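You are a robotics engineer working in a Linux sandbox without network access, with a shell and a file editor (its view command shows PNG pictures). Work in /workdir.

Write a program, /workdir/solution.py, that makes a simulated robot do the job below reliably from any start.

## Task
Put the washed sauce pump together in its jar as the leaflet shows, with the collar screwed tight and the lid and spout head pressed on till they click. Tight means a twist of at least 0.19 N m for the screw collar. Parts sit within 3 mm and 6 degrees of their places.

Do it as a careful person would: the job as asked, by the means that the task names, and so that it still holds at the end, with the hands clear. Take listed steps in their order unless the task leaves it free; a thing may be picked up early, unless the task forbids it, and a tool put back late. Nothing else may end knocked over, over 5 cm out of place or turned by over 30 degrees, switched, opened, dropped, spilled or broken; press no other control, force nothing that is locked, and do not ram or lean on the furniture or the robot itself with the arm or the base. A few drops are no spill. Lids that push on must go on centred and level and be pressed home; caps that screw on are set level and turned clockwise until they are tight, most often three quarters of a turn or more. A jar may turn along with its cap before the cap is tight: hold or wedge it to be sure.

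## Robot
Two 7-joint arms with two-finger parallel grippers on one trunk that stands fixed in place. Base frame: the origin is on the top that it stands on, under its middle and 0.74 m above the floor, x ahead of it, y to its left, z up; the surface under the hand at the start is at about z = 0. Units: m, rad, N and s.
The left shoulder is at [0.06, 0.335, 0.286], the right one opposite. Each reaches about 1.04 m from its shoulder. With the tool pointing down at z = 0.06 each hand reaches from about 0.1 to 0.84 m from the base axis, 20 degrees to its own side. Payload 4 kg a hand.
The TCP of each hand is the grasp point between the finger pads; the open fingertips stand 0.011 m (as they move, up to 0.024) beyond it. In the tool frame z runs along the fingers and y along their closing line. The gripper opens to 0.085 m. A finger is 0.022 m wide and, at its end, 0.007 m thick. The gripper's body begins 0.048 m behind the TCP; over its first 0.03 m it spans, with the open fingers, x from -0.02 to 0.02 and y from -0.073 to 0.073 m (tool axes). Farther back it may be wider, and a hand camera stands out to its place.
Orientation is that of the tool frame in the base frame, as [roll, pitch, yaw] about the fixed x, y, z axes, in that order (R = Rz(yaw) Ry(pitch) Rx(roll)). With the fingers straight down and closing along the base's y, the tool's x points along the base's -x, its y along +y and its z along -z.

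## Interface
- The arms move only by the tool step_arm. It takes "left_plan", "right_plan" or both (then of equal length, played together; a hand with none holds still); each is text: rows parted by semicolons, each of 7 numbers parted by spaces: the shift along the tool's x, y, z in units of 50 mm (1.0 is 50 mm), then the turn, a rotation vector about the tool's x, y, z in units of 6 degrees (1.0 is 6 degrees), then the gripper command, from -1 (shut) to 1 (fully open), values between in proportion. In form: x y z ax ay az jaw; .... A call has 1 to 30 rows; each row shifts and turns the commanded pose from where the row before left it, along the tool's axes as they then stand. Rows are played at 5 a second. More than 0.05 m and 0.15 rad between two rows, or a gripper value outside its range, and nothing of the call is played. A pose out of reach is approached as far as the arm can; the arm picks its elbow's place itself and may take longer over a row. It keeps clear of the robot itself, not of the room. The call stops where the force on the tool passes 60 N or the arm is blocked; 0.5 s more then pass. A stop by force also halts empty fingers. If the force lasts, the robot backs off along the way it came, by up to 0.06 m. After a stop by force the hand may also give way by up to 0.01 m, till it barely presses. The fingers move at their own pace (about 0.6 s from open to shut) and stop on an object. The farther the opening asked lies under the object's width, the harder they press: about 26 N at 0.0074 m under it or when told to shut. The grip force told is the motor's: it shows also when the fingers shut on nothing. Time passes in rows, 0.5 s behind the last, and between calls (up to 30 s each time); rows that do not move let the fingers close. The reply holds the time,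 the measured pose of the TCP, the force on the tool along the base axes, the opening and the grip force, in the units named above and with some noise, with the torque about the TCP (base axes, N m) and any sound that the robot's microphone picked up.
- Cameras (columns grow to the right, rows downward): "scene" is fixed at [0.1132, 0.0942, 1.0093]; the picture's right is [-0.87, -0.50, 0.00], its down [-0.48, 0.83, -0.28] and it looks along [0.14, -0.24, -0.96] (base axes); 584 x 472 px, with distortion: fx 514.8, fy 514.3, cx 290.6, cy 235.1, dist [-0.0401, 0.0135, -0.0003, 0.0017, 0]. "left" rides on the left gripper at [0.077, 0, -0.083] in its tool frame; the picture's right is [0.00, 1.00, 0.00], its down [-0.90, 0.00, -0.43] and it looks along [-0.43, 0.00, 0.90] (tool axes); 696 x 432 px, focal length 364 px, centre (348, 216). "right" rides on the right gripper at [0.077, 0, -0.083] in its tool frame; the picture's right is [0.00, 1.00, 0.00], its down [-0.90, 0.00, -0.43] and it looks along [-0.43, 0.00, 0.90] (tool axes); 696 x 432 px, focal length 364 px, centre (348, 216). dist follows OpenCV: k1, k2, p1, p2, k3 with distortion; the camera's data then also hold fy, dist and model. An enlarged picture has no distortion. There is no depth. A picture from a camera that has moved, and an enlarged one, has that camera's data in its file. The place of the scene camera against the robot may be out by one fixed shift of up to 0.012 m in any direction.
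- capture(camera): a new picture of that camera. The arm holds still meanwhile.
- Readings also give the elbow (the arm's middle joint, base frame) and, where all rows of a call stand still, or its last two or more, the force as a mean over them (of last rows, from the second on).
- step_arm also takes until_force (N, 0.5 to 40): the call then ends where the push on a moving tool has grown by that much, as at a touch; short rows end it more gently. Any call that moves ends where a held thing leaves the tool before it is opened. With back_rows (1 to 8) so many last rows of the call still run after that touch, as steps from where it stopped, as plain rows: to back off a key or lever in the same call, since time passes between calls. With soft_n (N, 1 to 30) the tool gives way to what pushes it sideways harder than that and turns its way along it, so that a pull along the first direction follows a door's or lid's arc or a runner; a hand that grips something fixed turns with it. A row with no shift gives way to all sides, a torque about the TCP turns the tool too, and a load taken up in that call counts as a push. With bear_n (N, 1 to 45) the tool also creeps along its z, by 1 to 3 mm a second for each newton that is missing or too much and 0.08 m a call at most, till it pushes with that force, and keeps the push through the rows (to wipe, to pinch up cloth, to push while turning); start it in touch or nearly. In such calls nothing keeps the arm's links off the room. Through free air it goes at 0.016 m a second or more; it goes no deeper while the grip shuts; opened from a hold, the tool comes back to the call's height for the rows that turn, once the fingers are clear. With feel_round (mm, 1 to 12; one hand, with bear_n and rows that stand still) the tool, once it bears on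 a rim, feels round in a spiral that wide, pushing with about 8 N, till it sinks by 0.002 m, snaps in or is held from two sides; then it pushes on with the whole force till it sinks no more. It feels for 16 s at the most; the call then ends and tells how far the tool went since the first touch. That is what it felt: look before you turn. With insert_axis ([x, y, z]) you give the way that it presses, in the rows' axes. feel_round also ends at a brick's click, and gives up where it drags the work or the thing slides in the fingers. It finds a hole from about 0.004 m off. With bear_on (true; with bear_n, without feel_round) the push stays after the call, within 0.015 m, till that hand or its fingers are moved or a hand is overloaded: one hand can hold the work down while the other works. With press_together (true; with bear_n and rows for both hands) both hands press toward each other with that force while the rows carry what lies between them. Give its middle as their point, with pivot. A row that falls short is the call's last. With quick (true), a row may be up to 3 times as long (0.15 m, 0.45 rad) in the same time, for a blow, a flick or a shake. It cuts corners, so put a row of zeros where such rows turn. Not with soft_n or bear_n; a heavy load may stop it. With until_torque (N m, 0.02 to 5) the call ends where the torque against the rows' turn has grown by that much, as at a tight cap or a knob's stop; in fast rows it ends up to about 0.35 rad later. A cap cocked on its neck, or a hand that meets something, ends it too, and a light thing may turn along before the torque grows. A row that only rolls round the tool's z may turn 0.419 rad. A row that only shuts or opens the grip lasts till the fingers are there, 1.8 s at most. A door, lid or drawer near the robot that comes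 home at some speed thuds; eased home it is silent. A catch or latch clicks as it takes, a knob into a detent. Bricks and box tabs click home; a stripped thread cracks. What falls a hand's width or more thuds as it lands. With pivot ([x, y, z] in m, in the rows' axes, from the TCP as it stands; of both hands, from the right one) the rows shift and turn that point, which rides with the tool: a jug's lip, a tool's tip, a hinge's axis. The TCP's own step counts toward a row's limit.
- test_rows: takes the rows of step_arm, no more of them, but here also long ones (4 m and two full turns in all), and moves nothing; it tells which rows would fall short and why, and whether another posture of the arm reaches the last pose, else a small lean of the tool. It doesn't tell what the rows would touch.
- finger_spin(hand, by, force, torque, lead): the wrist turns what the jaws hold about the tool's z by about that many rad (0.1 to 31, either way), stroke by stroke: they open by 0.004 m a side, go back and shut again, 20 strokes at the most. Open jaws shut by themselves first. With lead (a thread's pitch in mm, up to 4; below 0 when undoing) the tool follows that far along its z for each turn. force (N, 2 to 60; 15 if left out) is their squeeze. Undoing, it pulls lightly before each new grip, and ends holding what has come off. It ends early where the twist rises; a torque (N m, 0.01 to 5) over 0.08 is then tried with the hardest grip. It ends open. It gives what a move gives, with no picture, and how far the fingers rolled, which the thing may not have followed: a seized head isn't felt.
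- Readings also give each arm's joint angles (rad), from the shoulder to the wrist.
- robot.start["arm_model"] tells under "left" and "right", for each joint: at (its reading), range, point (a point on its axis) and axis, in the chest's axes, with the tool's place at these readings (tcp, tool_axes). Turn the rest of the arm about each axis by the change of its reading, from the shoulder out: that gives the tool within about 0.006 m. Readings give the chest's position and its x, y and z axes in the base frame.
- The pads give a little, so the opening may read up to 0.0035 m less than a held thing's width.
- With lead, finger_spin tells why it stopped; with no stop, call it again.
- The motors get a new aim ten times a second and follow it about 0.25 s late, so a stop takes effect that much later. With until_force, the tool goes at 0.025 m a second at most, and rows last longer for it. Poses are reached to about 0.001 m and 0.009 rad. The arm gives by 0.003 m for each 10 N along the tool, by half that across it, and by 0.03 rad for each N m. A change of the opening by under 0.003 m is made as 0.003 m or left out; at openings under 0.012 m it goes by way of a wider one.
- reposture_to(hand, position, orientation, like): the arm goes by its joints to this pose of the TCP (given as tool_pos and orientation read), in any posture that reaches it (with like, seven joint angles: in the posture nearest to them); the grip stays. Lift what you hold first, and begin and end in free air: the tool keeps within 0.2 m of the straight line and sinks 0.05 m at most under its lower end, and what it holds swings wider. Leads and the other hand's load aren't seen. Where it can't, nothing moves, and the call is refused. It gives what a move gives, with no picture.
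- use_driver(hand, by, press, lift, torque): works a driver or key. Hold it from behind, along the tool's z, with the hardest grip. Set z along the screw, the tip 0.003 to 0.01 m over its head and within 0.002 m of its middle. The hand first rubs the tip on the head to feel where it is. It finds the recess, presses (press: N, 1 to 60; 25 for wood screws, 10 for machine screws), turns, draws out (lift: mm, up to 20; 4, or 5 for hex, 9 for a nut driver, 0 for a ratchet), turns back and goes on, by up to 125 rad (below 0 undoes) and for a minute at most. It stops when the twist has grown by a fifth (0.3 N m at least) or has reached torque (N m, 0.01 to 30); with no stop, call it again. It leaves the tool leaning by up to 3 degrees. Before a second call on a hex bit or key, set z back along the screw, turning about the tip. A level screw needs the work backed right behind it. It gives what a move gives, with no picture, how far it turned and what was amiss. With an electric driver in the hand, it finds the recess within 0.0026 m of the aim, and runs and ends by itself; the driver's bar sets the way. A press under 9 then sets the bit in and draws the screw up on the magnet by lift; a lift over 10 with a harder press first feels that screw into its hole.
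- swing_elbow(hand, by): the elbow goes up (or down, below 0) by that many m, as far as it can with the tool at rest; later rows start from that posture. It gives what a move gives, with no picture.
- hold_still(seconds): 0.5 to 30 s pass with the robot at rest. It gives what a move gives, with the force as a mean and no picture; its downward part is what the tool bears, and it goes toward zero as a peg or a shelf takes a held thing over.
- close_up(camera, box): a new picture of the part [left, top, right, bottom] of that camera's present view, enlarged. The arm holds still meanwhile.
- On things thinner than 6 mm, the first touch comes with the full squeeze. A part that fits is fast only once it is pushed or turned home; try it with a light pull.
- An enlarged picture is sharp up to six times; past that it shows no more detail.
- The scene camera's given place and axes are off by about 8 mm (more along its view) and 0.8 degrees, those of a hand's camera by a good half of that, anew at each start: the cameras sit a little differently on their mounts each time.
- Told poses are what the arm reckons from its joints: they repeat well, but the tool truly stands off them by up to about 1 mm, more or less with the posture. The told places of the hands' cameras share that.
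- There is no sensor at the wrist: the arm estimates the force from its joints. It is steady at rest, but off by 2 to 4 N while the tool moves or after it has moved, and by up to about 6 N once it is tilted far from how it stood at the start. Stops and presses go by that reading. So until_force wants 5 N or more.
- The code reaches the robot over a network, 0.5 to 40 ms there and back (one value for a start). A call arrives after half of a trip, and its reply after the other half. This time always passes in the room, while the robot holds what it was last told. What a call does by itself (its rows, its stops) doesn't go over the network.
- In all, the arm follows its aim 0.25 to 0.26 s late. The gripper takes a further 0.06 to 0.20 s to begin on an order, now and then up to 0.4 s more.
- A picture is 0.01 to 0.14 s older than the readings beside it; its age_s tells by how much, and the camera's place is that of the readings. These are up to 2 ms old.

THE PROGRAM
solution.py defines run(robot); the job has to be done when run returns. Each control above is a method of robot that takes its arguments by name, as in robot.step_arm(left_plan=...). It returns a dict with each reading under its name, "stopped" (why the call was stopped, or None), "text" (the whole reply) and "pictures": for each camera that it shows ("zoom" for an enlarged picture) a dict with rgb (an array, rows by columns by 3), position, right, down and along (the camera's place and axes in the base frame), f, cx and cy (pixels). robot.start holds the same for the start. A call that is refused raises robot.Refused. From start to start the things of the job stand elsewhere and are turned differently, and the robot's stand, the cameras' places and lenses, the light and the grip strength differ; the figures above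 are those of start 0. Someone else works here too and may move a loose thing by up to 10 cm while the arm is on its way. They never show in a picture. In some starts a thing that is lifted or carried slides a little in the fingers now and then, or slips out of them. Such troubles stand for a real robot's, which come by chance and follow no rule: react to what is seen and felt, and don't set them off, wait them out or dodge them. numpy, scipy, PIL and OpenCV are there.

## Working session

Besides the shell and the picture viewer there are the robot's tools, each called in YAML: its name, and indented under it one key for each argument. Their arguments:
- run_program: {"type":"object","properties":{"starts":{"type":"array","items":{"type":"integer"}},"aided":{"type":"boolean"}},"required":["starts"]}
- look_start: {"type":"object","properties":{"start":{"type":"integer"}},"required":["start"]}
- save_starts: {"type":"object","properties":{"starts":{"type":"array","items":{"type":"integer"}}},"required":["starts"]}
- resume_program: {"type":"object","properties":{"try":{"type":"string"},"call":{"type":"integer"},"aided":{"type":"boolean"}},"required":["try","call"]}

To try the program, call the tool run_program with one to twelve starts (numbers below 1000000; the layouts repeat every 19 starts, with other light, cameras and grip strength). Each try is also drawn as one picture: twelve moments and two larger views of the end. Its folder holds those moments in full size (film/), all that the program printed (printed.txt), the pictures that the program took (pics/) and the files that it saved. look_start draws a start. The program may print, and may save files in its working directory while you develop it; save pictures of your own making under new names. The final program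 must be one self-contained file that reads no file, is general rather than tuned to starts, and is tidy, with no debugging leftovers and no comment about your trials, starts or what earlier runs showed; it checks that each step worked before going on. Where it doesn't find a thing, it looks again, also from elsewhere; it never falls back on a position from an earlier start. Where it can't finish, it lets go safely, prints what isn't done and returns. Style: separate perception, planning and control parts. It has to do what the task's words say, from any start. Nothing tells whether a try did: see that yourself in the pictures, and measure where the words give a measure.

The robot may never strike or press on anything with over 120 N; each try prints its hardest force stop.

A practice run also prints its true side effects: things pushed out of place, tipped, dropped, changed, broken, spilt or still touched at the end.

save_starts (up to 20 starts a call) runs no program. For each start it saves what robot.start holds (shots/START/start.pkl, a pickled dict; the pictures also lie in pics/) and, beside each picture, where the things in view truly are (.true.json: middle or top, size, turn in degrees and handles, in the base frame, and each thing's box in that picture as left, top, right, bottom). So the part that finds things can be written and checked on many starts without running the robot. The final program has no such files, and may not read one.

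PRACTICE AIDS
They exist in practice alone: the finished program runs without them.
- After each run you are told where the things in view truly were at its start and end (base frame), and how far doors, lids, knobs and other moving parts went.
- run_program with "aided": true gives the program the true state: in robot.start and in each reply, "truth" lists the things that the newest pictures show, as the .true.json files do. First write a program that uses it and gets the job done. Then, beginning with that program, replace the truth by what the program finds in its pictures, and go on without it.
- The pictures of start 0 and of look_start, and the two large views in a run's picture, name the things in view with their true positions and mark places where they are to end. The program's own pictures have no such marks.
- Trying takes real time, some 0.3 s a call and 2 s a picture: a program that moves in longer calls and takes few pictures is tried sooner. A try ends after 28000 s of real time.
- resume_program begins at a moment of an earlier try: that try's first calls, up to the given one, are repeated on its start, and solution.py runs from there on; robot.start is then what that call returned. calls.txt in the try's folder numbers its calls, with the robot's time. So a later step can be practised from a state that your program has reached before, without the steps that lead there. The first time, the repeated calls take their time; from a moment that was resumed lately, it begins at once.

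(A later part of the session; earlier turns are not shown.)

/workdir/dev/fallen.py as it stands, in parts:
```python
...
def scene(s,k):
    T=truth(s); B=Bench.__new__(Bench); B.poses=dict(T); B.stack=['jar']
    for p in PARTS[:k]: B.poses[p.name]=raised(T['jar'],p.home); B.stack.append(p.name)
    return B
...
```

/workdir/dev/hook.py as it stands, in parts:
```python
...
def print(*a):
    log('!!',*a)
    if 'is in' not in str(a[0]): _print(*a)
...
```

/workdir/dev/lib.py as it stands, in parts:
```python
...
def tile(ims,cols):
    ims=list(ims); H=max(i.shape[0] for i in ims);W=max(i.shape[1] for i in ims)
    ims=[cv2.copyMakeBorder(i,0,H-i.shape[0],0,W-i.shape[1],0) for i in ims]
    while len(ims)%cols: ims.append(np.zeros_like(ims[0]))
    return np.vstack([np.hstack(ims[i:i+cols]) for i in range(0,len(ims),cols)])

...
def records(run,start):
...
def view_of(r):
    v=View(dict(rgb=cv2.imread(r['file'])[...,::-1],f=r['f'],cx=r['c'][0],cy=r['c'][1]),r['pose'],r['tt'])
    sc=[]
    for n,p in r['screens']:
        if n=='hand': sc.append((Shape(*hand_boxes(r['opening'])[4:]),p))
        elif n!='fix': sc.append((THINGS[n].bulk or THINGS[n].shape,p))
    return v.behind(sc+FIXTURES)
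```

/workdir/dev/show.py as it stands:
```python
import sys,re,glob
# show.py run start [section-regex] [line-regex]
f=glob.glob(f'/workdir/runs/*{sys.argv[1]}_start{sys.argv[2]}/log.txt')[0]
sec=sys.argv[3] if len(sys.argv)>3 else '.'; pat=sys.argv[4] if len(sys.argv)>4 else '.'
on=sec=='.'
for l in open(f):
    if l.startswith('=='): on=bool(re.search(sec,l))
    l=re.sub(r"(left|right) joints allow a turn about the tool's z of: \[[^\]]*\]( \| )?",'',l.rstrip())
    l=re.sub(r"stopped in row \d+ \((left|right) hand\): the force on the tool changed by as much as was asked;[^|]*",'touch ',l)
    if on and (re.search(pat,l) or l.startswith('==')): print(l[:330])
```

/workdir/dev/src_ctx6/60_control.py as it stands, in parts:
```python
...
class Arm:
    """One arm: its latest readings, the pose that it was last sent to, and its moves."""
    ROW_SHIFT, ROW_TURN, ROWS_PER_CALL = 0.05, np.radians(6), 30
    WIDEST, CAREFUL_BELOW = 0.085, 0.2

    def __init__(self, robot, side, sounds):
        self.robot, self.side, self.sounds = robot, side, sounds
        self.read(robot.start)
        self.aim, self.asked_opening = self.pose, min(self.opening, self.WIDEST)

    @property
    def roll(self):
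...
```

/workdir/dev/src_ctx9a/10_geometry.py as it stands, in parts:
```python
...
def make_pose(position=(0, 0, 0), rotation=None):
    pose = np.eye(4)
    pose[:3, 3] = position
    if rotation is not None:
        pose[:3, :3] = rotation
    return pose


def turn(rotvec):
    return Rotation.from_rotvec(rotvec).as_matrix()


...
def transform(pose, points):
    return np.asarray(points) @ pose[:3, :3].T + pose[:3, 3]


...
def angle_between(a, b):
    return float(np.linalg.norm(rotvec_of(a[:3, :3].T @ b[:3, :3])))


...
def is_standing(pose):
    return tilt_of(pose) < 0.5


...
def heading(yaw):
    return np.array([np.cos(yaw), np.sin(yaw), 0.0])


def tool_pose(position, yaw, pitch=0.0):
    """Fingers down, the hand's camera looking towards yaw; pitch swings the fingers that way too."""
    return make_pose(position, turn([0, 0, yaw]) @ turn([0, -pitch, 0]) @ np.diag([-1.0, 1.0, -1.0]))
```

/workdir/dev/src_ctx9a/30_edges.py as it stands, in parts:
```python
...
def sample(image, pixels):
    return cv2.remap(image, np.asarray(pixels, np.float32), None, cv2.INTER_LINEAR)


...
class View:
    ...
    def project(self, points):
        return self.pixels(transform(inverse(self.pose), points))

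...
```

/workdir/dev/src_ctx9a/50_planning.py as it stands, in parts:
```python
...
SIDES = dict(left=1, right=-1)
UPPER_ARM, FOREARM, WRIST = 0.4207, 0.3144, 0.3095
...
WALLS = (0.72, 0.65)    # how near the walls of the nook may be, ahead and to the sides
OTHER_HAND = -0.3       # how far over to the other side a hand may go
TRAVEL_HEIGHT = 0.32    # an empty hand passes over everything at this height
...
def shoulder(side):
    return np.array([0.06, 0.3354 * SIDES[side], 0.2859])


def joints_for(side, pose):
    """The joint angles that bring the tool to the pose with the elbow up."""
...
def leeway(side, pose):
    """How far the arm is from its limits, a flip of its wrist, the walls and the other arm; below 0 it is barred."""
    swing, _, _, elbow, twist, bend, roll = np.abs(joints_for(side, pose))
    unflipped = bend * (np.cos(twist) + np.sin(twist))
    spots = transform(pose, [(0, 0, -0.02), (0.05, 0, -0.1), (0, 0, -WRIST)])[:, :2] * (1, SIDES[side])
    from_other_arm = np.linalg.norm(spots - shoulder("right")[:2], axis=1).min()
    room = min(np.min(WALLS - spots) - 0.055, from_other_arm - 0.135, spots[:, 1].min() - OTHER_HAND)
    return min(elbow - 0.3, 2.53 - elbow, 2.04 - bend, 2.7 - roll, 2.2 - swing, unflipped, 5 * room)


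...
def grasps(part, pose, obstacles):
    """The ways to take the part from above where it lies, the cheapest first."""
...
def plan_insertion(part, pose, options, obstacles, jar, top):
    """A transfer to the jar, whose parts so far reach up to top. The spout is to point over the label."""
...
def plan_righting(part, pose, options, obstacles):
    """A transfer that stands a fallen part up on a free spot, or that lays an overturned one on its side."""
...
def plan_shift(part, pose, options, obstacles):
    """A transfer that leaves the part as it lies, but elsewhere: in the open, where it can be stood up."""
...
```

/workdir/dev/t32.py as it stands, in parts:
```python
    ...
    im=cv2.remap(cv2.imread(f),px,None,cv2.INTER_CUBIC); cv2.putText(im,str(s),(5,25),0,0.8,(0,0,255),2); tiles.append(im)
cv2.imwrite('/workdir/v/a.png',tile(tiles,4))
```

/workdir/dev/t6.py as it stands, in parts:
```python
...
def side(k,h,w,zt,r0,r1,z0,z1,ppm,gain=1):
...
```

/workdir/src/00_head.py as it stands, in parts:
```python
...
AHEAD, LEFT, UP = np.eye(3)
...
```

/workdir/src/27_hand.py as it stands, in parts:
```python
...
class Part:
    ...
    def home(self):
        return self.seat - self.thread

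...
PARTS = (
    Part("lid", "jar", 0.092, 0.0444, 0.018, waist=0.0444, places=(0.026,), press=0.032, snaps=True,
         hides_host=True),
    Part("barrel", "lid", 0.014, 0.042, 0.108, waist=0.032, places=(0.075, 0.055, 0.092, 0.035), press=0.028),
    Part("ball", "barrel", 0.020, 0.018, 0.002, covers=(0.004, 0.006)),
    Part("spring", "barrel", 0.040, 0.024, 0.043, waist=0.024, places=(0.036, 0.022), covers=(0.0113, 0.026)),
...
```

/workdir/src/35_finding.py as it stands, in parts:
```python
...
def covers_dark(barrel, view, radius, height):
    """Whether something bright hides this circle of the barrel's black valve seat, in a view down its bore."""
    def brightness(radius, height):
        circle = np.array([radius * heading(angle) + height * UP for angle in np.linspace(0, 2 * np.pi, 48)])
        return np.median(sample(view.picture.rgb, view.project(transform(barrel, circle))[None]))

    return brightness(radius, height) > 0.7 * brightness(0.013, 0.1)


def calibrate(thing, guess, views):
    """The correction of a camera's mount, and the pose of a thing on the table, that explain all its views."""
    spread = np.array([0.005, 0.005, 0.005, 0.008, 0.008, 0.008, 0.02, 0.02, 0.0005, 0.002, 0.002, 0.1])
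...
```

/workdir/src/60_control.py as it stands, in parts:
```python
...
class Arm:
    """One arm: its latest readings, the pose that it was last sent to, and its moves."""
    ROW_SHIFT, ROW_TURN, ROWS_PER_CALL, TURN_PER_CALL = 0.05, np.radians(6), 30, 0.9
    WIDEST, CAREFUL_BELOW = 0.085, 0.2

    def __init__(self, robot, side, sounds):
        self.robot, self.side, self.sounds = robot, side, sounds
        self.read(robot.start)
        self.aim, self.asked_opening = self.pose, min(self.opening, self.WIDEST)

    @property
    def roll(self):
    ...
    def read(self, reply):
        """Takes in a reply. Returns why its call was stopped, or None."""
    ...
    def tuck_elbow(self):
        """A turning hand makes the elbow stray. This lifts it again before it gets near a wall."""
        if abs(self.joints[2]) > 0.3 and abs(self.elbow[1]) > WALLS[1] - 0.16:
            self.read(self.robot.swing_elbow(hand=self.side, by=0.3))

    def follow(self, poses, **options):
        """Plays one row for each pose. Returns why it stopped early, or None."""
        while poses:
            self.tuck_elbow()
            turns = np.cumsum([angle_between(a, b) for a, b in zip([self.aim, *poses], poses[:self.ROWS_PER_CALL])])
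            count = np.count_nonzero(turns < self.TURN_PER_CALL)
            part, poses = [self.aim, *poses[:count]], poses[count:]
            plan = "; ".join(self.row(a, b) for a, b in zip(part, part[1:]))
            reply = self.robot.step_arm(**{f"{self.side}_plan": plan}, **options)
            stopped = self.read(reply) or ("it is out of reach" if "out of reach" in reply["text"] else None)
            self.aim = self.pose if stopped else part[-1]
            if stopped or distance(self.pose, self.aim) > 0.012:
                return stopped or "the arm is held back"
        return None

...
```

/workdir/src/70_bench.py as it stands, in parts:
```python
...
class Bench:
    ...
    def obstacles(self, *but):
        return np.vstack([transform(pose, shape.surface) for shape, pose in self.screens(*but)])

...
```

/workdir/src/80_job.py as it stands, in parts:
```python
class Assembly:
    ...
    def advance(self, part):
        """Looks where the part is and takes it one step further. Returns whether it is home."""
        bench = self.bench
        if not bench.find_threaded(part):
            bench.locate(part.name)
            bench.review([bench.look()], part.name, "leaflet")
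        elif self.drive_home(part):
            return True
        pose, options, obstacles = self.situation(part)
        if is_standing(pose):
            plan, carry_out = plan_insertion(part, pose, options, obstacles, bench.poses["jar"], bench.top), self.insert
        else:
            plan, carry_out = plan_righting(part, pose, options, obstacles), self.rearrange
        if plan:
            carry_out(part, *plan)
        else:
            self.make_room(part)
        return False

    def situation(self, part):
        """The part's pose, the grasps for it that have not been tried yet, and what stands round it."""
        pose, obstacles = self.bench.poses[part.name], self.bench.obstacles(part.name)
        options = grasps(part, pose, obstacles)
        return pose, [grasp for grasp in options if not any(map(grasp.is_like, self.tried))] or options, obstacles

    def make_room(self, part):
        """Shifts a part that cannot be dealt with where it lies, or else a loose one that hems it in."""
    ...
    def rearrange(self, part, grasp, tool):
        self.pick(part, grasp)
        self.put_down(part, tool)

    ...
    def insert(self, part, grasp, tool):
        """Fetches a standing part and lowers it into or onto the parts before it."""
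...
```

```bash
cd /workdir && for f in runs/02[5-9]*/log.txt runs/03*/log.txt; do grep -H "ELBOW y -\?0.5[3-9]\|ELBOW y -\?0.6" $f | sed -E 's/ F .* ELBOW/ ELBOW/; s/runs.//; s/.log.txt//' | cut -c1-125; done | head -40; grep -l "hardest press" runs/*/log.txt | tr '\n' ' '
```

```text
027_start39:  428 step r t948.6 p 562.6 -255.4 166.5 ELBOW y -0.53 j -0.57 1.03 -0.46 1.31 -0.56 1.40 2.22  spring:560 -239 1
027_start45:  244 step r t558.0 p 560.6 -313.5 42.8 ELBOW y -0.53 j -0.54 1.11 -0.12 1.48 -0.85 1.22 2.56 {'until_force': 6} 
027_start45:  245 step r t559.7 p 560.6 -313.5 42.8 ELBOW y -0.53 j -0.54 1.11 -0.12 1.48 -0.85 1.22 2.56  barrel:562 -300 61
030_start57:  450 step r t1001.4 p 490.5 -341.7 108.2 ELBOW y -0.54 j -0.88 0.69 -0.78 1.99 0.03 0.52 1.35  barrel:495 -332 1
030_start57:  452 step r t1006.3 p 500.9 -315.6 107.9 ELBOW y -0.53 j -0.61 0.99 -0.29 1.47 -0.52 1.35 2.44  barrel:498 -303 
030_start57:  453 step r t1007.0 p 501.9 -312.4 107.7 ELBOW y -0.54 j -0.60 1.04 -0.31 1.40 -0.50 1.43 2.46  barrel:498 -300 
030_start57:  1003 step r t2260.9 p 501.3 -433.3 101.9 ELBOW y -0.54 j -0.70 0.84 -0.87 1.63 0.71 1.15 -0.15  plunger:505 -43
030_start60:  354 step r t768.4 p 198.5 -328.3 26.4 ELBOW y -0.53 j -0.67 0.87 0.22 2.40 -0.71 0.78 0.30 {'until_force': 10} 
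030_start60:  355 hold r t769.4 p 198.4 -328.2 26.2 ELBOW y -0.53 j -0.67 0.87 0.22 2.40 -0.71 0.78 0.30  spring:194 -308 13 
030_start60:  357 step r t770.6 p 198.4 -328.2 26.2 ELBOW y -0.53 j -0.67 0.87 0.22 2.40 -0.71 0.78 0.30  spring:194 -308 13 
030_start60:  358 step r t772.5 p 198.4 -328.2 26.1 ELBOW y -0.53 j -0.67 0.87 0.22 2.40 -0.71 0.78 0.30  spring:193 -308 12 
030_start60:  359 hold r t773.6 p 198.4 -328.2 26.1 ELBOW y -0.53 j -0.67 0.87 0.22 2.40 -0.71 0.78 0.30  spring:193 -308 12 
035_start63:  502 step r t1090.1 p 550.5 -259.9 63.6 ELBOW y -0.59 j -0.76 1.11 -0.89 1.63 0.09 0.77 1.69  bush:551 -244 53 y
035_start63:  537 step r t1173.9 p 515.8 -257.5 61.3 ELBOW y -0.58 j -0.79 0.95 -0.91 1.98 0.41 0.36 1.01  bush:521 -244 45 y
035_start63:  564 step r t1234.4 p 560.6 -250.1 80.5 ELBOW y -0.59 j -0.77 1.10 -1.02 1.66 0.33 0.74 1.51  bush:562 -239 64 y
035_start64:  423 step r t832.8 p 553.4 -312.5 136.8 ELBOW y -0.59 j -0.84 0.96 -0.83 1.56 -0.10 0.96 1.80  bush:573 -353 22 
runs/021_start40/log.txt runs/024_start37/log.txt runs/035_start63/log.txt 
```

```bash
cd /workdir && for s in 67 68 64; do echo "--- $s"; python3 dev/show.py 035 $s '.' ' F [a-z]|!!|==' | grep -v 'F rate' | awk '/!! TEST/{n=9} n>0{print; n--}' | grep -v "not between" | sed -E 's/ d [-0-9. ]+ err/ err/; s/ cpu.*//' | cut -c1-120; done | head -90
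```

```text
--- 67
!! TEST DROP lid 25 31
   F fit_resting jar pic 142 sup 0.75 err 0.4 -0.3 0.2 tilt 0.1/0 dyaw -0.7
   F fit_threaded lid pic 147 sup 0.25 err 21.5 -29.7 -6.8 tilt 2.0/8 dyaw -5.7
   F fit_resting jar pic 151 sup 0.63 err 2.0 0.2 0.1 tilt 0.0/0 dyaw 0.1
   F fit_threaded lid pic 156 sup 0.11 err 22.7 -30.1 -10.5 tilt 0.6/8 dyaw -11.4
   F fit_loose lid pic 163 sup 0.24 err 36.4 -41.4 -77.3 tilt 162.4/8 dyaw -8.0
   F scan lid views 1 0.19 err 98.1 39.1 -56.9 tilt 65.0/8 dyaw -21.5 ; 0.15 err -35.0 19.3 -56.8 tilt 64.6/8 dyaw -20.4
   F scan lid views 1 0.41 err 0.5 -0.3 -3.1 tilt 0.1/8 dyaw 0.7 ; 0.22 err 29.7 -36.6 39.2 tilt 65.2/8 dyaw -5.0
!! TEST DROP plunger 21 30
   F fit_resting lid pic 363 sup 0.81 err 0.1 -0.5 0.0 tilt 0.1/0 dyaw -0.2
   F fit_loose plunger pic 369 sup 0.75 err -120.4 43.4 -0.4 tilt 94.8/95
   F scan plunger views 1 0.21 err 25.3 42.2 -0.3 tilt 94.6/95 ; 0.21 err 14.1 -54.6 -0.3 tilt 94.5/95
   F scan plunger views 1 0.35 err -200.6 25.5 105.9 tilt 94.6/95 ; 0.20 err -80.1 62.0 105.6 tilt 94.6/95
   F fit_loose plunger pic 376 sup 0.24 err -200.8 27.6 103.3 tilt 88.1/95
   F fit_loose plunger pic 382 sup 0.21 err 18.3 57.8 24.0 tilt 101.4/95
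   F scan plunger views 8 0.33 err -0.6 2.9 -0.3 tilt 94.8/95 ; 0.27 err 14.1 212.5 -0.3 tilt 94.7/95
!! TEST DROP ring 22 33
   F fit_resting lid pic 667 sup 0.81 err 0.4 -0.2 0.3 tilt 0.1/0 dyaw -0.3
   F fit_loose ring pic 673 sup 0.00 err -34.8 21.5 -15.0 tilt 0.0/0
   F scan ring views 1 
   F scan ring views 1 
   F scan ring views 8 0.47 err -0.3 -6.8 -14.9 tilt 0.0/0 ; 0.37 err -0.6 7.0 -9.0 tilt 89.9/0
   F scan ring views 8 
   F fit_loose ring pic 706 sup 0.90 err 0.7 -1.3 0.6 tilt 0.1/0
!! TEST DROP spout 30 34
   F fit_resting lid pic 774 sup 0.88 err 0.2 0.8 -0.1 tilt 0.0/0 dyaw 0.2
   F fit_threaded spout pic 778 sup 0.00 err -88.2 40.6 194.1 tilt 0.5/90 dyaw -58.5
   F fit_resting lid pic 781 sup 0.88 err 0.3 1.0 -0.2 tilt 0.1/0 dyaw 0.1
   F fit_threaded spout pic 785 sup 0.02 err -96.3 20.3 181.4 tilt 0.9/90 dyaw -92.7
   F fit_loose spout pic 791 sup 0.00 err -80.0 29.0 11.8 tilt 178.8/90 dyaw -6.7
   F scan spout views 1 0.50 err -0.6 1.3 0.3 tilt 90.1/90 dyaw -2.5 ; 0.25 err 31.8 -52.1 3.0 tilt 0.0/90 dyaw -138.2
   F scan spout views 1 
--- 68
!! TEST DROP lid 29 33
   F fit_resting jar pic 145 sup 0.86 err 1.0 0.9 -0.6 tilt 0.2/0 dyaw 0.3
   F fit_threaded lid pic 150 sup 0.44 err 2.8 -6.4 12.1 tilt 1.3/5 dyaw 1.7
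   F fit_resting jar pic 154 sup 0.86 err 0.8 0.3 -0.6 tilt 0.0/0 dyaw 0.3
   F fit_threaded lid pic 159 sup 0.40 err 1.9 -6.6 -5.2 tilt 2.4/5 dyaw -0.2
   F fit_loose lid pic 166 sup 0.32 err 20.6 -26.5 -56.9 tilt 65.0/5 dyaw -4.4
   F scan lid views 1 0.20 err -15.1 113.2 -57.9 tilt 65.0/5 dyaw -1.0
   F scan lid views 1 0.46 err 0.6 1.7 -3.9 tilt 0.1/5 dyaw -0.2 ; 0.19 err 10.3 0.9 38.1 tilt 65.1/5 dyaw -1.1
!! TEST DROP ball 33 39
   F fit_resting lid pic 290 sup 0.80 err 0.5 0.3 -0.6 tilt 0.1/0 dyaw 0.1
   F bore pic 294 ball 0.59 spring 0.57
   F fit_resting lid pic 298 sup 0.79 err 0.4 0.2 -0.5 tilt 0.1/0 dyaw 0.1
   F bore pic 302 ball 0.27 spring 0.27
   F fit_loose ball pic 309 sup 0.00 err -43.2 12.7 -106.1 tilt 0.0/59
   F scan ball views 1 0.16 err -122.8 220.6 -106.1 tilt 0.0/59
   F scan ball views 1 0.48 err -0.1 -1.5 0.1 tilt 0.1/59
!! TEST DROP spring 35 39
   F fit_resting lid pic 379 sup 0.81 err 0.5 0.4 -0.4 tilt 0.0/0 dyaw 0.2
   F bore pic 383 ball 0.99 spring 0.60
   F fit_resting lid pic 387 sup 0.80 err 0.5 0.4 -0.5 tilt 0.1/0 dyaw 0.1
   F bore pic 391 ball 1.04 spring 0.29
   F fit_loose spring pic 398 sup 0.00 err 9.6 -206.2 16.0 tilt 0.0/90
   F scan spring views 1 0.27 err -2.7 -3.2 -1.1 tilt 90.0/90 ; 0.21 err 11.4 0.1 -1.1 tilt 90.7/90
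   F scan spring views 1 0.16 err -73.5 -257.4 104.9 tilt 89.7/90 ; 0.15 err -75.3 -243.2 104.9 tilt 89.9/90
!! TEST DROP spout 25 34
   F fit_resting lid pic 683 sup 0.76 err 1.2 -0.2 -0.6 tilt 0.1/0 dyaw 0.2
   F fit_loose spout pic 689 sup 0.00 err -175.3 3.4 17.5 tilt 2.5/0 dyaw -90.6
   F scan spout views 1 0.58 err 1.7 -0.3 -0.3 tilt 0.1/0 dyaw 0.8 ; 0.45 err 16.7 4.9 -2.7 tilt 90.8/0 dyaw -151.8
   F scan spout views 1 
   F fit_loose spout pic 696 sup 0.78 err 1.7 0.1 -0.5 tilt 0.1/0 dyaw 0.6
   F plan_insertion spout left pitch 0.00/0.00 cost 0.14 open 0.058 to [0.2062 0.0938 0.2164]
   F fit_resting plunger pic 702 sup 0.76 err 0.3 0.9 0.0 tilt 0.0/0
--- 64
!! TEST DROP lid 27 30
   F fit_resting jar pic 152 sup 0.90 err -0.4 -0.6 -0.4 tilt 0.4/0 dyaw 0.5
   F fit_threaded lid pic 157 sup 0.70 err -0.1 -0.5 -1.0 tilt 0.5/0 dyaw 0.4
   F felt lid force 28 off -0.5
!! The lid is in.
== barrel real 321
   F fit_loose barrel pic 171 sup 0.81 err -1.3 0.3 -0.1 tilt 0.0/0
   F plan_insertion barrel right pitch 0.00/0.00 cost 0.02 open 0.062 to [ 0.2986 -0.05    0.1485]
!! TEST DROP ball 28 35
   F fit_resting lid pic 232 sup 0.80 err -0.7 -0.7 -0.7 tilt 0.0/0 dyaw 0.4
   F bore pic 236 ball 0.34 spring 0.31
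   F fit_resting lid pic 240 sup 0.79 err -0.7 -0.6 -0.6 tilt 0.0/0 dyaw 0.4
   F bore pic 244 ball 0.24 spring 0.25
   F fit_loose ball pic 251 sup 0.00 err -10.2 19.5 -106.1 tilt 0.0/73
   F scan ball views 1 0.16 err 17.0 -230.0 -106.1 tilt 0.0/73 ; 0.13 err -115.4 -41.8 -106.1 tilt 0.0/73
   F scan ball views 1 0.46 err -0.8 -0.4 0.0 tilt 0.1/73
!! TEST DROP bush 31 41
   F fit_resting lid pic 394 sup 0.78 err -0.8 -0.4 -0.7 tilt 0.0/0 dyaw 0.4
   F fit_loose bush pic 400 sup 0.00 err -15.8 64.5 2.4 tilt 2.6/180
   F scan bush views 1 0.65 err -5.5 0.9 -0.5 tilt 0.1/180 ; 0.48 err -3.4 -0.5 11.3 tilt 89.9/180
   F scan bush views 1 
   F fit_loose bush pic 407 sup 0.84 err -1.4 -1.2 -0.5 tilt 180.0/180
   F plan_righting bush right pitch 0.78/0.79 cost 2.68 open 0.061 to [ 0.56   -0.3163  0.0307]
```

```bash
cd /workdir && grep -h "F bore" runs/02[5-9]*/log.txt runs/03*/log.txt | awk '{print $6,$8}' | python3 -c "
import sys,numpy as np
a=np.array([[float(x) for x in l.split()] for l in sys.stdin])
print(len(a)); print('ball',np.sort(a[:,0])); print('spring',np.sort(a[:,1]))"; cd dev; cat > t33.py <<'E'
from lib import *
ims=[]
for run,s,pics in [('035',68,(294,302,383,391))]:
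    R=[r for r in records(run,s) if r['kind']=='bore']
    for r in R:
        v=view_of(r); im=v.picture.rgb[...,::-1].copy()
        for rad,h,c in((.004,.006,(0,0,255)),(.0113,.026,(0,255,0)),(.013,.1,(255,0,0))):
            for p in v.project(transform(r['guess'],np.array([rad*heading(a)+h*UP for a in np.linspace(0,2*np.pi,24)]))): cv2.circle(im,tuple(np.rint(p).astype(int)),1,c,-1)
        c=np.rint(v.project(transform(r['guess'],[[0,0,.1]]))[0]).astype(int); im=cv2.getRectSubPix(im,(300,300),(float(c[0]),float(c[1])))
        cv2.putText(im,str(r['pic']),(5,20),0,.6,(0,0,255),2); ims.append(im)
cv2.imwrite('/workdir/v/a.png',tile(ims,3))
E
python3 t33.py
```

```text
76
ball [0.24 0.27 0.34 0.59 0.79 0.82 0.84 0.85 0.85 0.85 0.87 0.89 0.91 0.91
 0.92 0.95 0.95 0.97 0.99 0.99 1.   1.   1.01 1.02 1.02 1.02 1.04 1.04
 1.04 1.04 1.06 1.06 1.07 1.07 1.07 1.07 1.08 1.09 1.1  1.1  1.11 1.11
 1.12 1.12 1.12 1.13 1.13 1.13 1.14 1.14 1.14 1.14 1.14 1.14 1.15 1.15
 1.15 1.15 1.15 1.16 1.16 1.16 1.16 1.17 1.17 1.17 1.18 1.18 1.19 1.19
 1.19 1.19 1.19 1.2  1.21 1.23]
spring [0.25 0.25 0.25 0.26 0.26 0.26 0.26 0.27 0.27 0.27 0.27 0.27 0.27 0.28
 0.28 0.29 0.29 0.29 0.29 0.29 0.29 0.3  0.3  0.3  0.3  0.31 0.31 0.31
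 0.32 0.32 0.36 0.38 0.46 0.49 0.51 0.54 0.55 0.55 0.55 0.57 0.6  0.69
 0.84 0.86 0.86 0.88 0.88 0.88 0.88 0.89 0.89 0.89 0.89 0.9  0.9  0.9
 0.91 0.91 0.92 0.92 0.93 0.93 0.93 0.93 0.93 0.94 0.94 0.94 0.95 0.95
 0.95 0.96 0.96 0.97 0.99 0.99]
```

View /workdir/v/a.png

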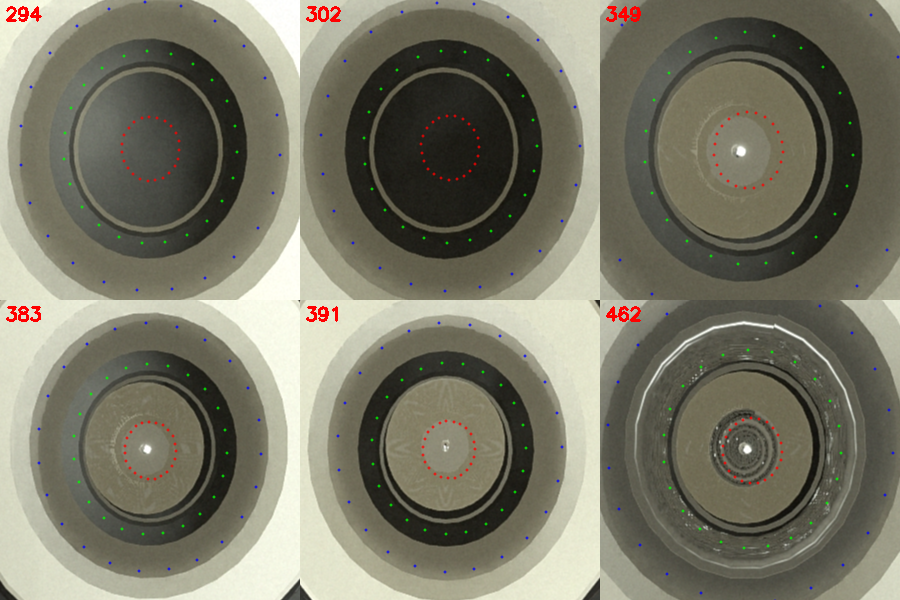

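```bash
cd /workdir/dev; cat > t34.py <<'E'
from lib import *
rows=[]
for d in sorted(glob.glob('/workdir/runs/02[5-9]*')+glob.glob('/workdir/runs/03*')):
    if not os.path.exists(d+'/fits.pkl'): continue
    run,s=os.path.basename(d).split('_start')
    try: R=[r for r in records(run,int(s)) if r['kind']=='bore' and r['file']]
    except Exception as e: continue
    for r in R:
        v=view_of(r)
        def ring(rad,h): return sample(v.picture.rgb,v.project(transform(r['guess'],np.array([rad*heading(a)+h*UP for a in np.linspace(0,2*np.pi,48)])))[None])[0].mean(axis=1)
        ref=np.median(ring(.013,.1))
        rows.append([np.percentile(ring(*c),q)/ref for c in((.004,.006),(.0113,.026),(.0065,.02)) for q in(50,20)])
a=np.array(rows); np.set_printoptions(precision=2)
ball=a[:,0]>.7; spring=a[:,2]>.75
print(len(a))
for n,i in(('ball q50',0),('ball q20',1),('ball2 q50',4),('ball2 q20',5)): print(n,'out',np.sort(a[~ball,i]),'in',np.sort(a[ball&~spring,i])[:6])
for n,i in(('spring q50',2),('spring q20',3)): print(n,'out',np.sort(a[~spring,i])[-8:],'in',np.sort(a[spring,i])[:6])
E
OMP_NUM_THREADS=1 python3 t34.py
```

```text
76
ball q50 out [0.24 0.27 0.35 0.62] in [0.98 1.   1.02 1.04 1.04 1.05]
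ball q20 out [0.22 0.25 0.27 0.53] in [0.95 0.96 0.96 0.99 1.   1.  ]
ball2 q50 out [0.24 0.28 0.31 0.59] in [0.99 1.   1.   1.03 1.04 1.04]
ball2 q20 out [0.22 0.25 0.26 0.4 ] in [0.96 0.96 0.96 0.96 1.02 1.02]
spring q50 out [0.53 0.53 0.53 0.54 0.57 0.6  0.62 0.7 ] in [0.84 0.86 0.87 0.87 0.88 0.89]
spring q20 out [0.28 0.28 0.28 0.28 0.28 0.29 0.33 0.34] in [0.57 0.76 0.77 0.8  0.81 0.81]
```

```bash
cd /workdir && python3 - <<'E'
def sub(p,a,b):
    s=open(p).read(); assert s.count(a)==1,(p,a,s.count(a)); open(p,'w').write(s.replace(a,b))
sub('src/35_finding.py','''    """Whether something bright hides this circle of the barrel's black valve seat, in a view down its bore."""
    def brightness(radius, height):
        circle = np.array([radius * heading(angle) + height * UP for angle in np.linspace(0, 2 * np.pi, 48)])
        return np.median(sample(view.picture.rgb, view.project(transform(barrel, circle))[None]))

    return brightness(radius, height) > 0.7 * brightness(0.013, 0.1)
''','''    """Whether something bright hides this circle of the barrel's black valve seat, in a view down its bore.

    The darker side of the circle counts, as a sheen can light up the other.
    """
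    def shades(radius, height):
        circle = np.array([radius * heading(angle) + height * UP for angle in np.linspace(0, 2 * np.pi, 48)])
        return sample(view.picture.rgb, view.project(transform(barrel, circle))[None]).mean(axis=-1)

    return np.percentile(shades(radius, height), 20) > np.median(shades(0.013, 0.1)) / 2
''')
sub('src/27_hand.py','covers=(0.004, 0.006)','covers=(0.0065, 0.02)')
sub('src/50_planning.py','''OTHER_HAND = -0.3 ''','''ELBOW_OUT = 0.565       # how far out to its side an elbow may go
OTHER_HAND = -0.3 ''')
sub('src/50_planning.py','''    swing, _, _, elbow, twist, bend, roll = np.abs(joints_for(side, pose))
''','''    joints = joints_for(side, pose)
    swing, lean, _, elbow, twist, bend, roll = np.abs(joints)
    elbow_out = shoulder("left")[1] - SIDES[side] * UPPER_ARM * np.sin(lean) * np.sin(joints[0] * SIDES[side])
''')
E
cd dev; cat > t35.py <<'E'
from lib import *
for side,p in(('right',tool_pose((0.5606,-0.3135,0.0428),0.9,0.7)),('left',tool_pose((0.5606,0.3135,0.0428),-0.9,0.7)),('left',tool_pose((0.4375,0.1439,0.3305),0,0)),('right',tool_pose((0.4042,-0.219,0.3514),0,0))):
    j=joints_for(side,p); print(side,j)
E
python3 t35.py
```

```text
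right [-0.3425  0.802  -0.      2.0243 -1.5057  0.6574 -0.5012]
left [-0.3425  0.802   0.      2.0243 -1.5057  0.6574 -0.5012]
left [0.4695 0.2721 0.     1.462  0.     1.4075 2.6721]
right [ 0.3261  0.1235 -0.      1.5828 -0.      1.4352  2.8155]
```

```bash
cd /workdir && python3 - <<'E'
def sub(p,a,b):
    s=open(p).read(); assert s.count(a)==1,(p,a,s.count(a)); open(p,'w').write(s.replace(a,b))
sub('src/50_planning.py','''    joints = joints_for(side, pose)
    swing, lean, _, elbow, twist, bend, roll = np.abs(joints)
    elbow_out = shoulder("left")[1] - SIDES[side] * UPPER_ARM * np.sin(lean) * np.sin(joints[0] * SIDES[side])
''','''    joints = joints_for(side, pose)
    swing, _, _, elbow, twist, bend, roll = np.abs(joints)
    elbow_out = shoulder("left")[1] - UPPER_ARM * np.sin(joints[0]) * np.sin(joints[1])
''')
sub('src/50_planning.py','''    room = min(np.min(WALLS - spots) - 0.055, from_other_arm - 0.135, spots[:, 1].min() - OTHER_HAND)
''','''    room = min(np.min(WALLS - spots) - 0.055, ELBOW_OUT - elbow_out, from_other_arm - 0.135,
               spots[:, 1].min() - OTHER_HAND)
''')
sub('src/60_control.py','''    ROW_SHIFT, ROW_TURN, ROWS_PER_CALL, TURN_PER_CALL = 0.05, np.radians(6), 30, 0.9
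''','''    ROW_SHIFT, ROW_TURN, ROWS_PER_CALL = 0.05, np.radians(6), 30
''')
sub('src/60_control.py','''        """A turning hand makes the elbow stray. This lifts it again before it gets near a wall."""
        if abs(self.joints[2]) > 0.3 and abs(self.elbow[1]) > WALLS[1] - 0.16:
            self.read(self.robot.swing_elbow(hand=self.side, by=0.3))
''','''        """A turning hand makes the elbow stray. Lifts it again if need be; returns how far the hand may now turn."""
        if abs(self.joints[2]) > 0.3 and abs(self.elbow[1]) > ELBOW_OUT - 0.08:
            self.read(self.robot.swing_elbow(hand=self.side, by=0.3))
        return np.clip((ELBOW_OUT - abs(self.elbow[1])) / 0.2, 0.15, 0.9)
''')
sub('src/60_control.py','''            self.tuck_elbow()
            turns = np.cumsum([angle_between(a, b) for a, b in zip([self.aim, *poses], poses[:self.ROWS_PER_CALL])])
            count = np.count_nonzero(turns < self.TURN_PER_CALL)
''','''            turns = np.cumsum([angle_between(a, b) for a, b in zip([self.aim, *poses], poses[:self.ROWS_PER_CALL])])
            count = np.count_nonzero(turns < self.tuck_elbow())
''')
sub('src/80_job.py','''        if is_standing(pose):
            plan, carry_out = plan_insertion(part, pose, options, obstacles, bench.poses["jar"], bench.top), self.insert
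        else:
            plan, carry_out = plan_righting(part, pose, options, obstacles), self.rearrange
        if plan:
            carry_out(part, *plan)
        else:
            self.make_room(part)
        return False
''','''        if not is_standing(pose):
            plan = plan_righting(part, pose, options, obstacles)
        else:
            in_the_way = part.hides_host and pose[2, 3] > bench.top / 2
            plan = in_the_way and plan_shift(part, pose, options, obstacles)
        if plan:
            self.rearrange(part, *plan)
        elif is_standing(pose) and (plan := plan_insertion(part, pose, options, obstacles, bench.poses["jar"], bench.top)):
            self.insert(part, *plan)
        else:
            self.make_room(part)
        return False
''')
E
cat dev/fallen.py | head -40; cat dev/t28.py
```

```text
from lib import *
from t15 import truth
from scipy.spatial import cKDTree
def scene(s,k):
    T=truth(s); B=Bench.__new__(Bench); B.poses=dict(T); B.stack=['jar']
    for p in PARTS[:k]: B.poses[p.name]=raised(T['jar'],p.home); B.stack.append(p.name)
    return B
def sample_fall(B,part,rng):
    th=part.thing; src=B.poses[part.name][:3,3]; jar=B.poses['jar'][:3,3]
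    tree=cKDTree(B.obstacles(part.name)[:,:]); 
    def free(pose):
        pts=transform(pose,th.shape.surface)
        loc=transform(inverse(B.poses['jar']),pts)
        if (np.abs(loc[:,:2]).max(1)<0.06).any(): return False
        for _,f in FIXTURES:
            if (np.linalg.norm(pts[:,:2]-f[:2,3],axis=1)<0.055).any(): return False
        if 'leaflet' in B.poses and transform(inverse(B.poses['leaflet']),pts)[:,0].max()>-0.002: return False
        return tree.query(pts,distance_upper_bound=0.0022)[0].min()>0.002
    while True:
        u=0 if rng.random()<.5 else rng.random()
        start=src+(jar-src)*u; lie=th.lies[rng.integers(1,len(th.lies))] if len(th.lies)>1 else th.lies[0]
        yaw=rng.uniform(-np.pi,np.pi); move=np.append(rng.normal(0,0.06,2),0)
        pose=upright(*start[:2],0,yaw)@lie
        if not free(pose): continue
        for t in np.linspace(0,1,80):
            nxt=upright(*(start+t*move)[:2],0,yaw)@lie
            if not free(nxt): break
            pose=nxt
        if th.middle(pose)[0]>0.0: return pose
if __name__=='__main__':
    cases=[]
    rng=np.random.default_rng(0)
    for s in range(19):
        for k,part in enumerate(PARTS):
            B=scene(s,k)
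            if any(p.name not in B.poses for p in PARTS[k:k+1]): continue
            for _ in range(dict(barrel=5,spring=4,plunger=4,ball=3,lid=1).get(part.name,2)):
                cases.append((s,k,sample_fall(B,part,rng)))
    pickle.dump(cases,open('dev/cases.pkl','wb')); print(len(cases))
from fallen import *
for s in range(19):
    out=[]
    for k,part in enumerate(PARTS):
        B=scene(s,k)
        if part.name not in B.poses: continue
        pose=B.poses[part.name]; ob=B.obstacles(part.name); G=grasps(part,pose,ob); plan=plan_insertion(part,pose,G,ob,B.poses['jar'],B.top)
        if not plan: out.append(part.name+' NONE')
        elif plan[0].cost>0.5: out.append(f"{part.name} {plan[0].side[0]} p{np.arccos(min(-plan[0].tool[2,2],1)):.2f} c{plan[0].cost:.1f}")
    print(s,out,flush=True)
```

```bash
cd /workdir && python3 - <<'E'
s=open('src/80_job.py').read()
a=s.index('        if not is_standing(pose):\n            plan = plan_righting'); b=s.index('    def situation(')
s=s[:a]+'''        if not is_standing(pose):
            plan, carry_out = plan_righting(part, pose, options, obstacles), self.rearrange
        elif part.hides_host and pose[2, 3] > bench.top / 2:
            plan, carry_out = plan_shift(part, pose, options, obstacles), self.rearrange
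        else:
            plan, carry_out = plan_insertion(part, pose, options, obstacles, bench.poses["jar"], bench.top), self.insert
        if plan:
            carry_out(part, *plan)
        else:
            self.make_room(part)
        return False

'''+s[b:]
s=s.replace('''        """Looks where the part is and takes it one step further. Returns whether it is home."""
''','''        """Looks where the part is and takes it one step further. Returns whether it is home.

        A fallen part is first stood up, and one that lies askew on its host and hides it is first set aside.
        """
''')
open('src/80_job.py','w').write(s)
E
cd dev; export OMP_NUM_THREADS=1; cat > t36.py <<'E'
from fallen import *
for s in range(19):
    out=[]
    for k in (0,8):
        part=PARTS[k]; B=scene(s,k)
        pose=B.poses['jar']@make_pose((0.003,0.002,part.seat+0.005),turn([0.05,0.03,0.1])); B.poses[part.name]=pose
        ob=B.obstacles(part.name); t=time.time(); plan=plan_shift(part,pose,grasps(part,pose,ob),ob)
        out.append(part.name+(' NONE' if not plan else f" {plan[0].side[0]} {plan[1][:2,3].round(2)} {time.time()-t:.1f}s"))
    print(s,out,flush=True)
E
(python3 t36.py > ../v/o0.txt 2>&1 &); python3 t28.py > ../v/o1.txt 2>&1; sleep 5; cat ../v/o0.txt ../v/o1.txt
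```

```text
0 ['lid r [0.2  0.06] 2.7s', 'spout r [0.23 0.02] 3.1s']
1 ['lid l [0.38 0.24] 3.5s', 'spout l [0.35 0.2 ] 2.8s']
2 ['lid r [ 0.5  -0.24] 2.9s', 'spout l [ 0.18 -0.03] 2.8s']
3 ['lid l [0.56 0.24] 3.9s', 'spout l [0.36 0.15] 3.2s']
4 ['lid r [ 0.56 -0.3 ] 2.7s', 'spout l [0.4  0.24] 2.8s']
5 ['lid l [0.38 0.42] 2.4s', 'spout l [0.41 0.32] 2.5s']
6 ['lid l [0.38 0.36] 2.7s', 'spout l [0.38 0.04] 2.6s']
7 ['lid r [ 0.56 -0.36] 4.1s', 'spout l [0.35 0.13] 3.0s']
8 ['lid l [0.38 0.18] 2.4s', 'spout r [ 0.41 -0.16] 3.1s']
9 ['lid r [ 0.5 -0.3] 2.9s', 'spout r [ 0.2  -0.04] 2.7s']
10 ['lid l [0.38 0.3 ] 3.2s', 'spout l [0.29 0.13] 2.8s']
11 ['lid l [0.38 0.36] 3.1s', 'spout l [0.36 0.15] 2.7s']
12 ['lid l [0.2  0.06] 2.4s', 'spout l [0.26 0.1 ] 2.9s']
13 ['lid l [0.38 0.3 ] 2.5s', 'spout l [0.21 0.03] 2.8s']
14 ['lid l [0.2  0.06] 2.6s', 'spout r [0.21 0.03] 3.7s']
15 ['lid l [0.38 0.3 ] 2.7s', 'spout l [0.45 0.03] 2.8s']
16 ['lid l [0.44 0.3 ] 2.6s', 'spout l [0.22 0.03] 3.3s']
17 ['lid l [0.44 0.36] 2.4s', 'spout l [0.2  0.02] 2.9s']
18 ['lid l [0.38 0.24] 3.8s', 'spout l [0.34 0.09] 2.9s']
0 ['plunger r p0.35 c1.3', 'bush r p0.35 c1.5']
1 []
2 ['lid r p0.00 c0.6', 'spout l p0.20 c0.7']
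3 ['lid r p0.00 c0.5', 'spring r p0.35 c1.5']
4 ['lid l p0.35 c1.1']
5 ['plunger l p0.00 c1.0', 'spout l p0.35 c1.2']
6 ['ball l p0.20 c0.8']
7 ['lid r p0.00 c0.5', 'ball r p0.35 c1.3']
8 ['lid r p0.00 c0.7', 'ball r p0.20 c0.8', 'collar l p0.50 c1.6', 'ring r p0.20 c0.8']
9 ['plunger r p0.35 c1.5']
10 ['lid r p0.00 c0.6', 'barrel r p0.50 c1.9', 'bush r p0.20 c0.8', 'collar l p0.35 c1.4']
11 ['lid l p0.35 c1.1', 'spring r p0.35 c1.5']
12 ['lid l p0.35 c1.2', 'spout l p0.20 c0.8']
13 ['bush l p0.00 c0.6', 'collar l p0.35 c1.3']
14 ['ball r p0.20 c1.0']
15 ['ball r p0.20 c0.8', 'collar l p0.20 c1.1', 'ring l p0.00 c0.5']
16 ['bush r p0.35 c1.2', 'spout r p0.00 c0.6']
17 ['ball r p0.00 c1.1', 'spout l p0.35 c1.2']
18 ['bush r p0.50 c1.9', 'ring r p0.20 c0.9']
```

```bash
cd /workdir && awk 'length>120 {print FILENAME": "FNR}' src/*.py; grep -n "WALLS" src/*.py; wc -l src/*.py; ls dev | head -100
```

```text
src/50_planning.py:9:WALLS = (0.72, 0.65)    # how near the walls of the nook may be, ahead and to the sides
src/50_planning.py:44:    room = min(np.min(WALLS - spots) - 0.055, ELBOW_OUT - elbow_out, from_other_arm - 0.135,
   28 src/00_head.py
  106 src/10_geometry.py
  202 src/20_shapes.py
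  106 src/25_parts.py
   72 src/27_hand.py
  248 src/30_edges.py
  211 src/35_finding.py
  288 src/50_planning.py
  137 src/60_control.py
  228 src/70_bench.py
  340 src/80_job.py
 1966 total
ba.py
build.py
cal.pkl
cases.pkl
drop.py
drop2.py
e1.py
e10.py
e11.py
e2.py
e3.py
e4.py
e5.py
e6.py
e7.py
e8.py
e9.py
explib.py
fallen.py
hook.py
kin0.py
lib.py
mont.py
ov.py
pic.py
prof.py
show.py
solution_v1.py
spy.py
src_ctx5
src_ctx6
src_ctx8
src_ctx9a
stats.py
t1.py
t10.py
t11.py
t12.py
t13.py
t14.py
t15.py
t16.py
t17.py
t18.py
t19.py
t2.py
t20.py
t21.py
t22.py
t23.py
t24.py
t25.py
t26.py
t27.py
t28.py
t29.py
t3.py
t30.py
t31.py
t32.py
t33.py
t34.py
t35.py
t36.py
t4.py
t5.py
t6.py
t7.py
t8.py
t9.py
```

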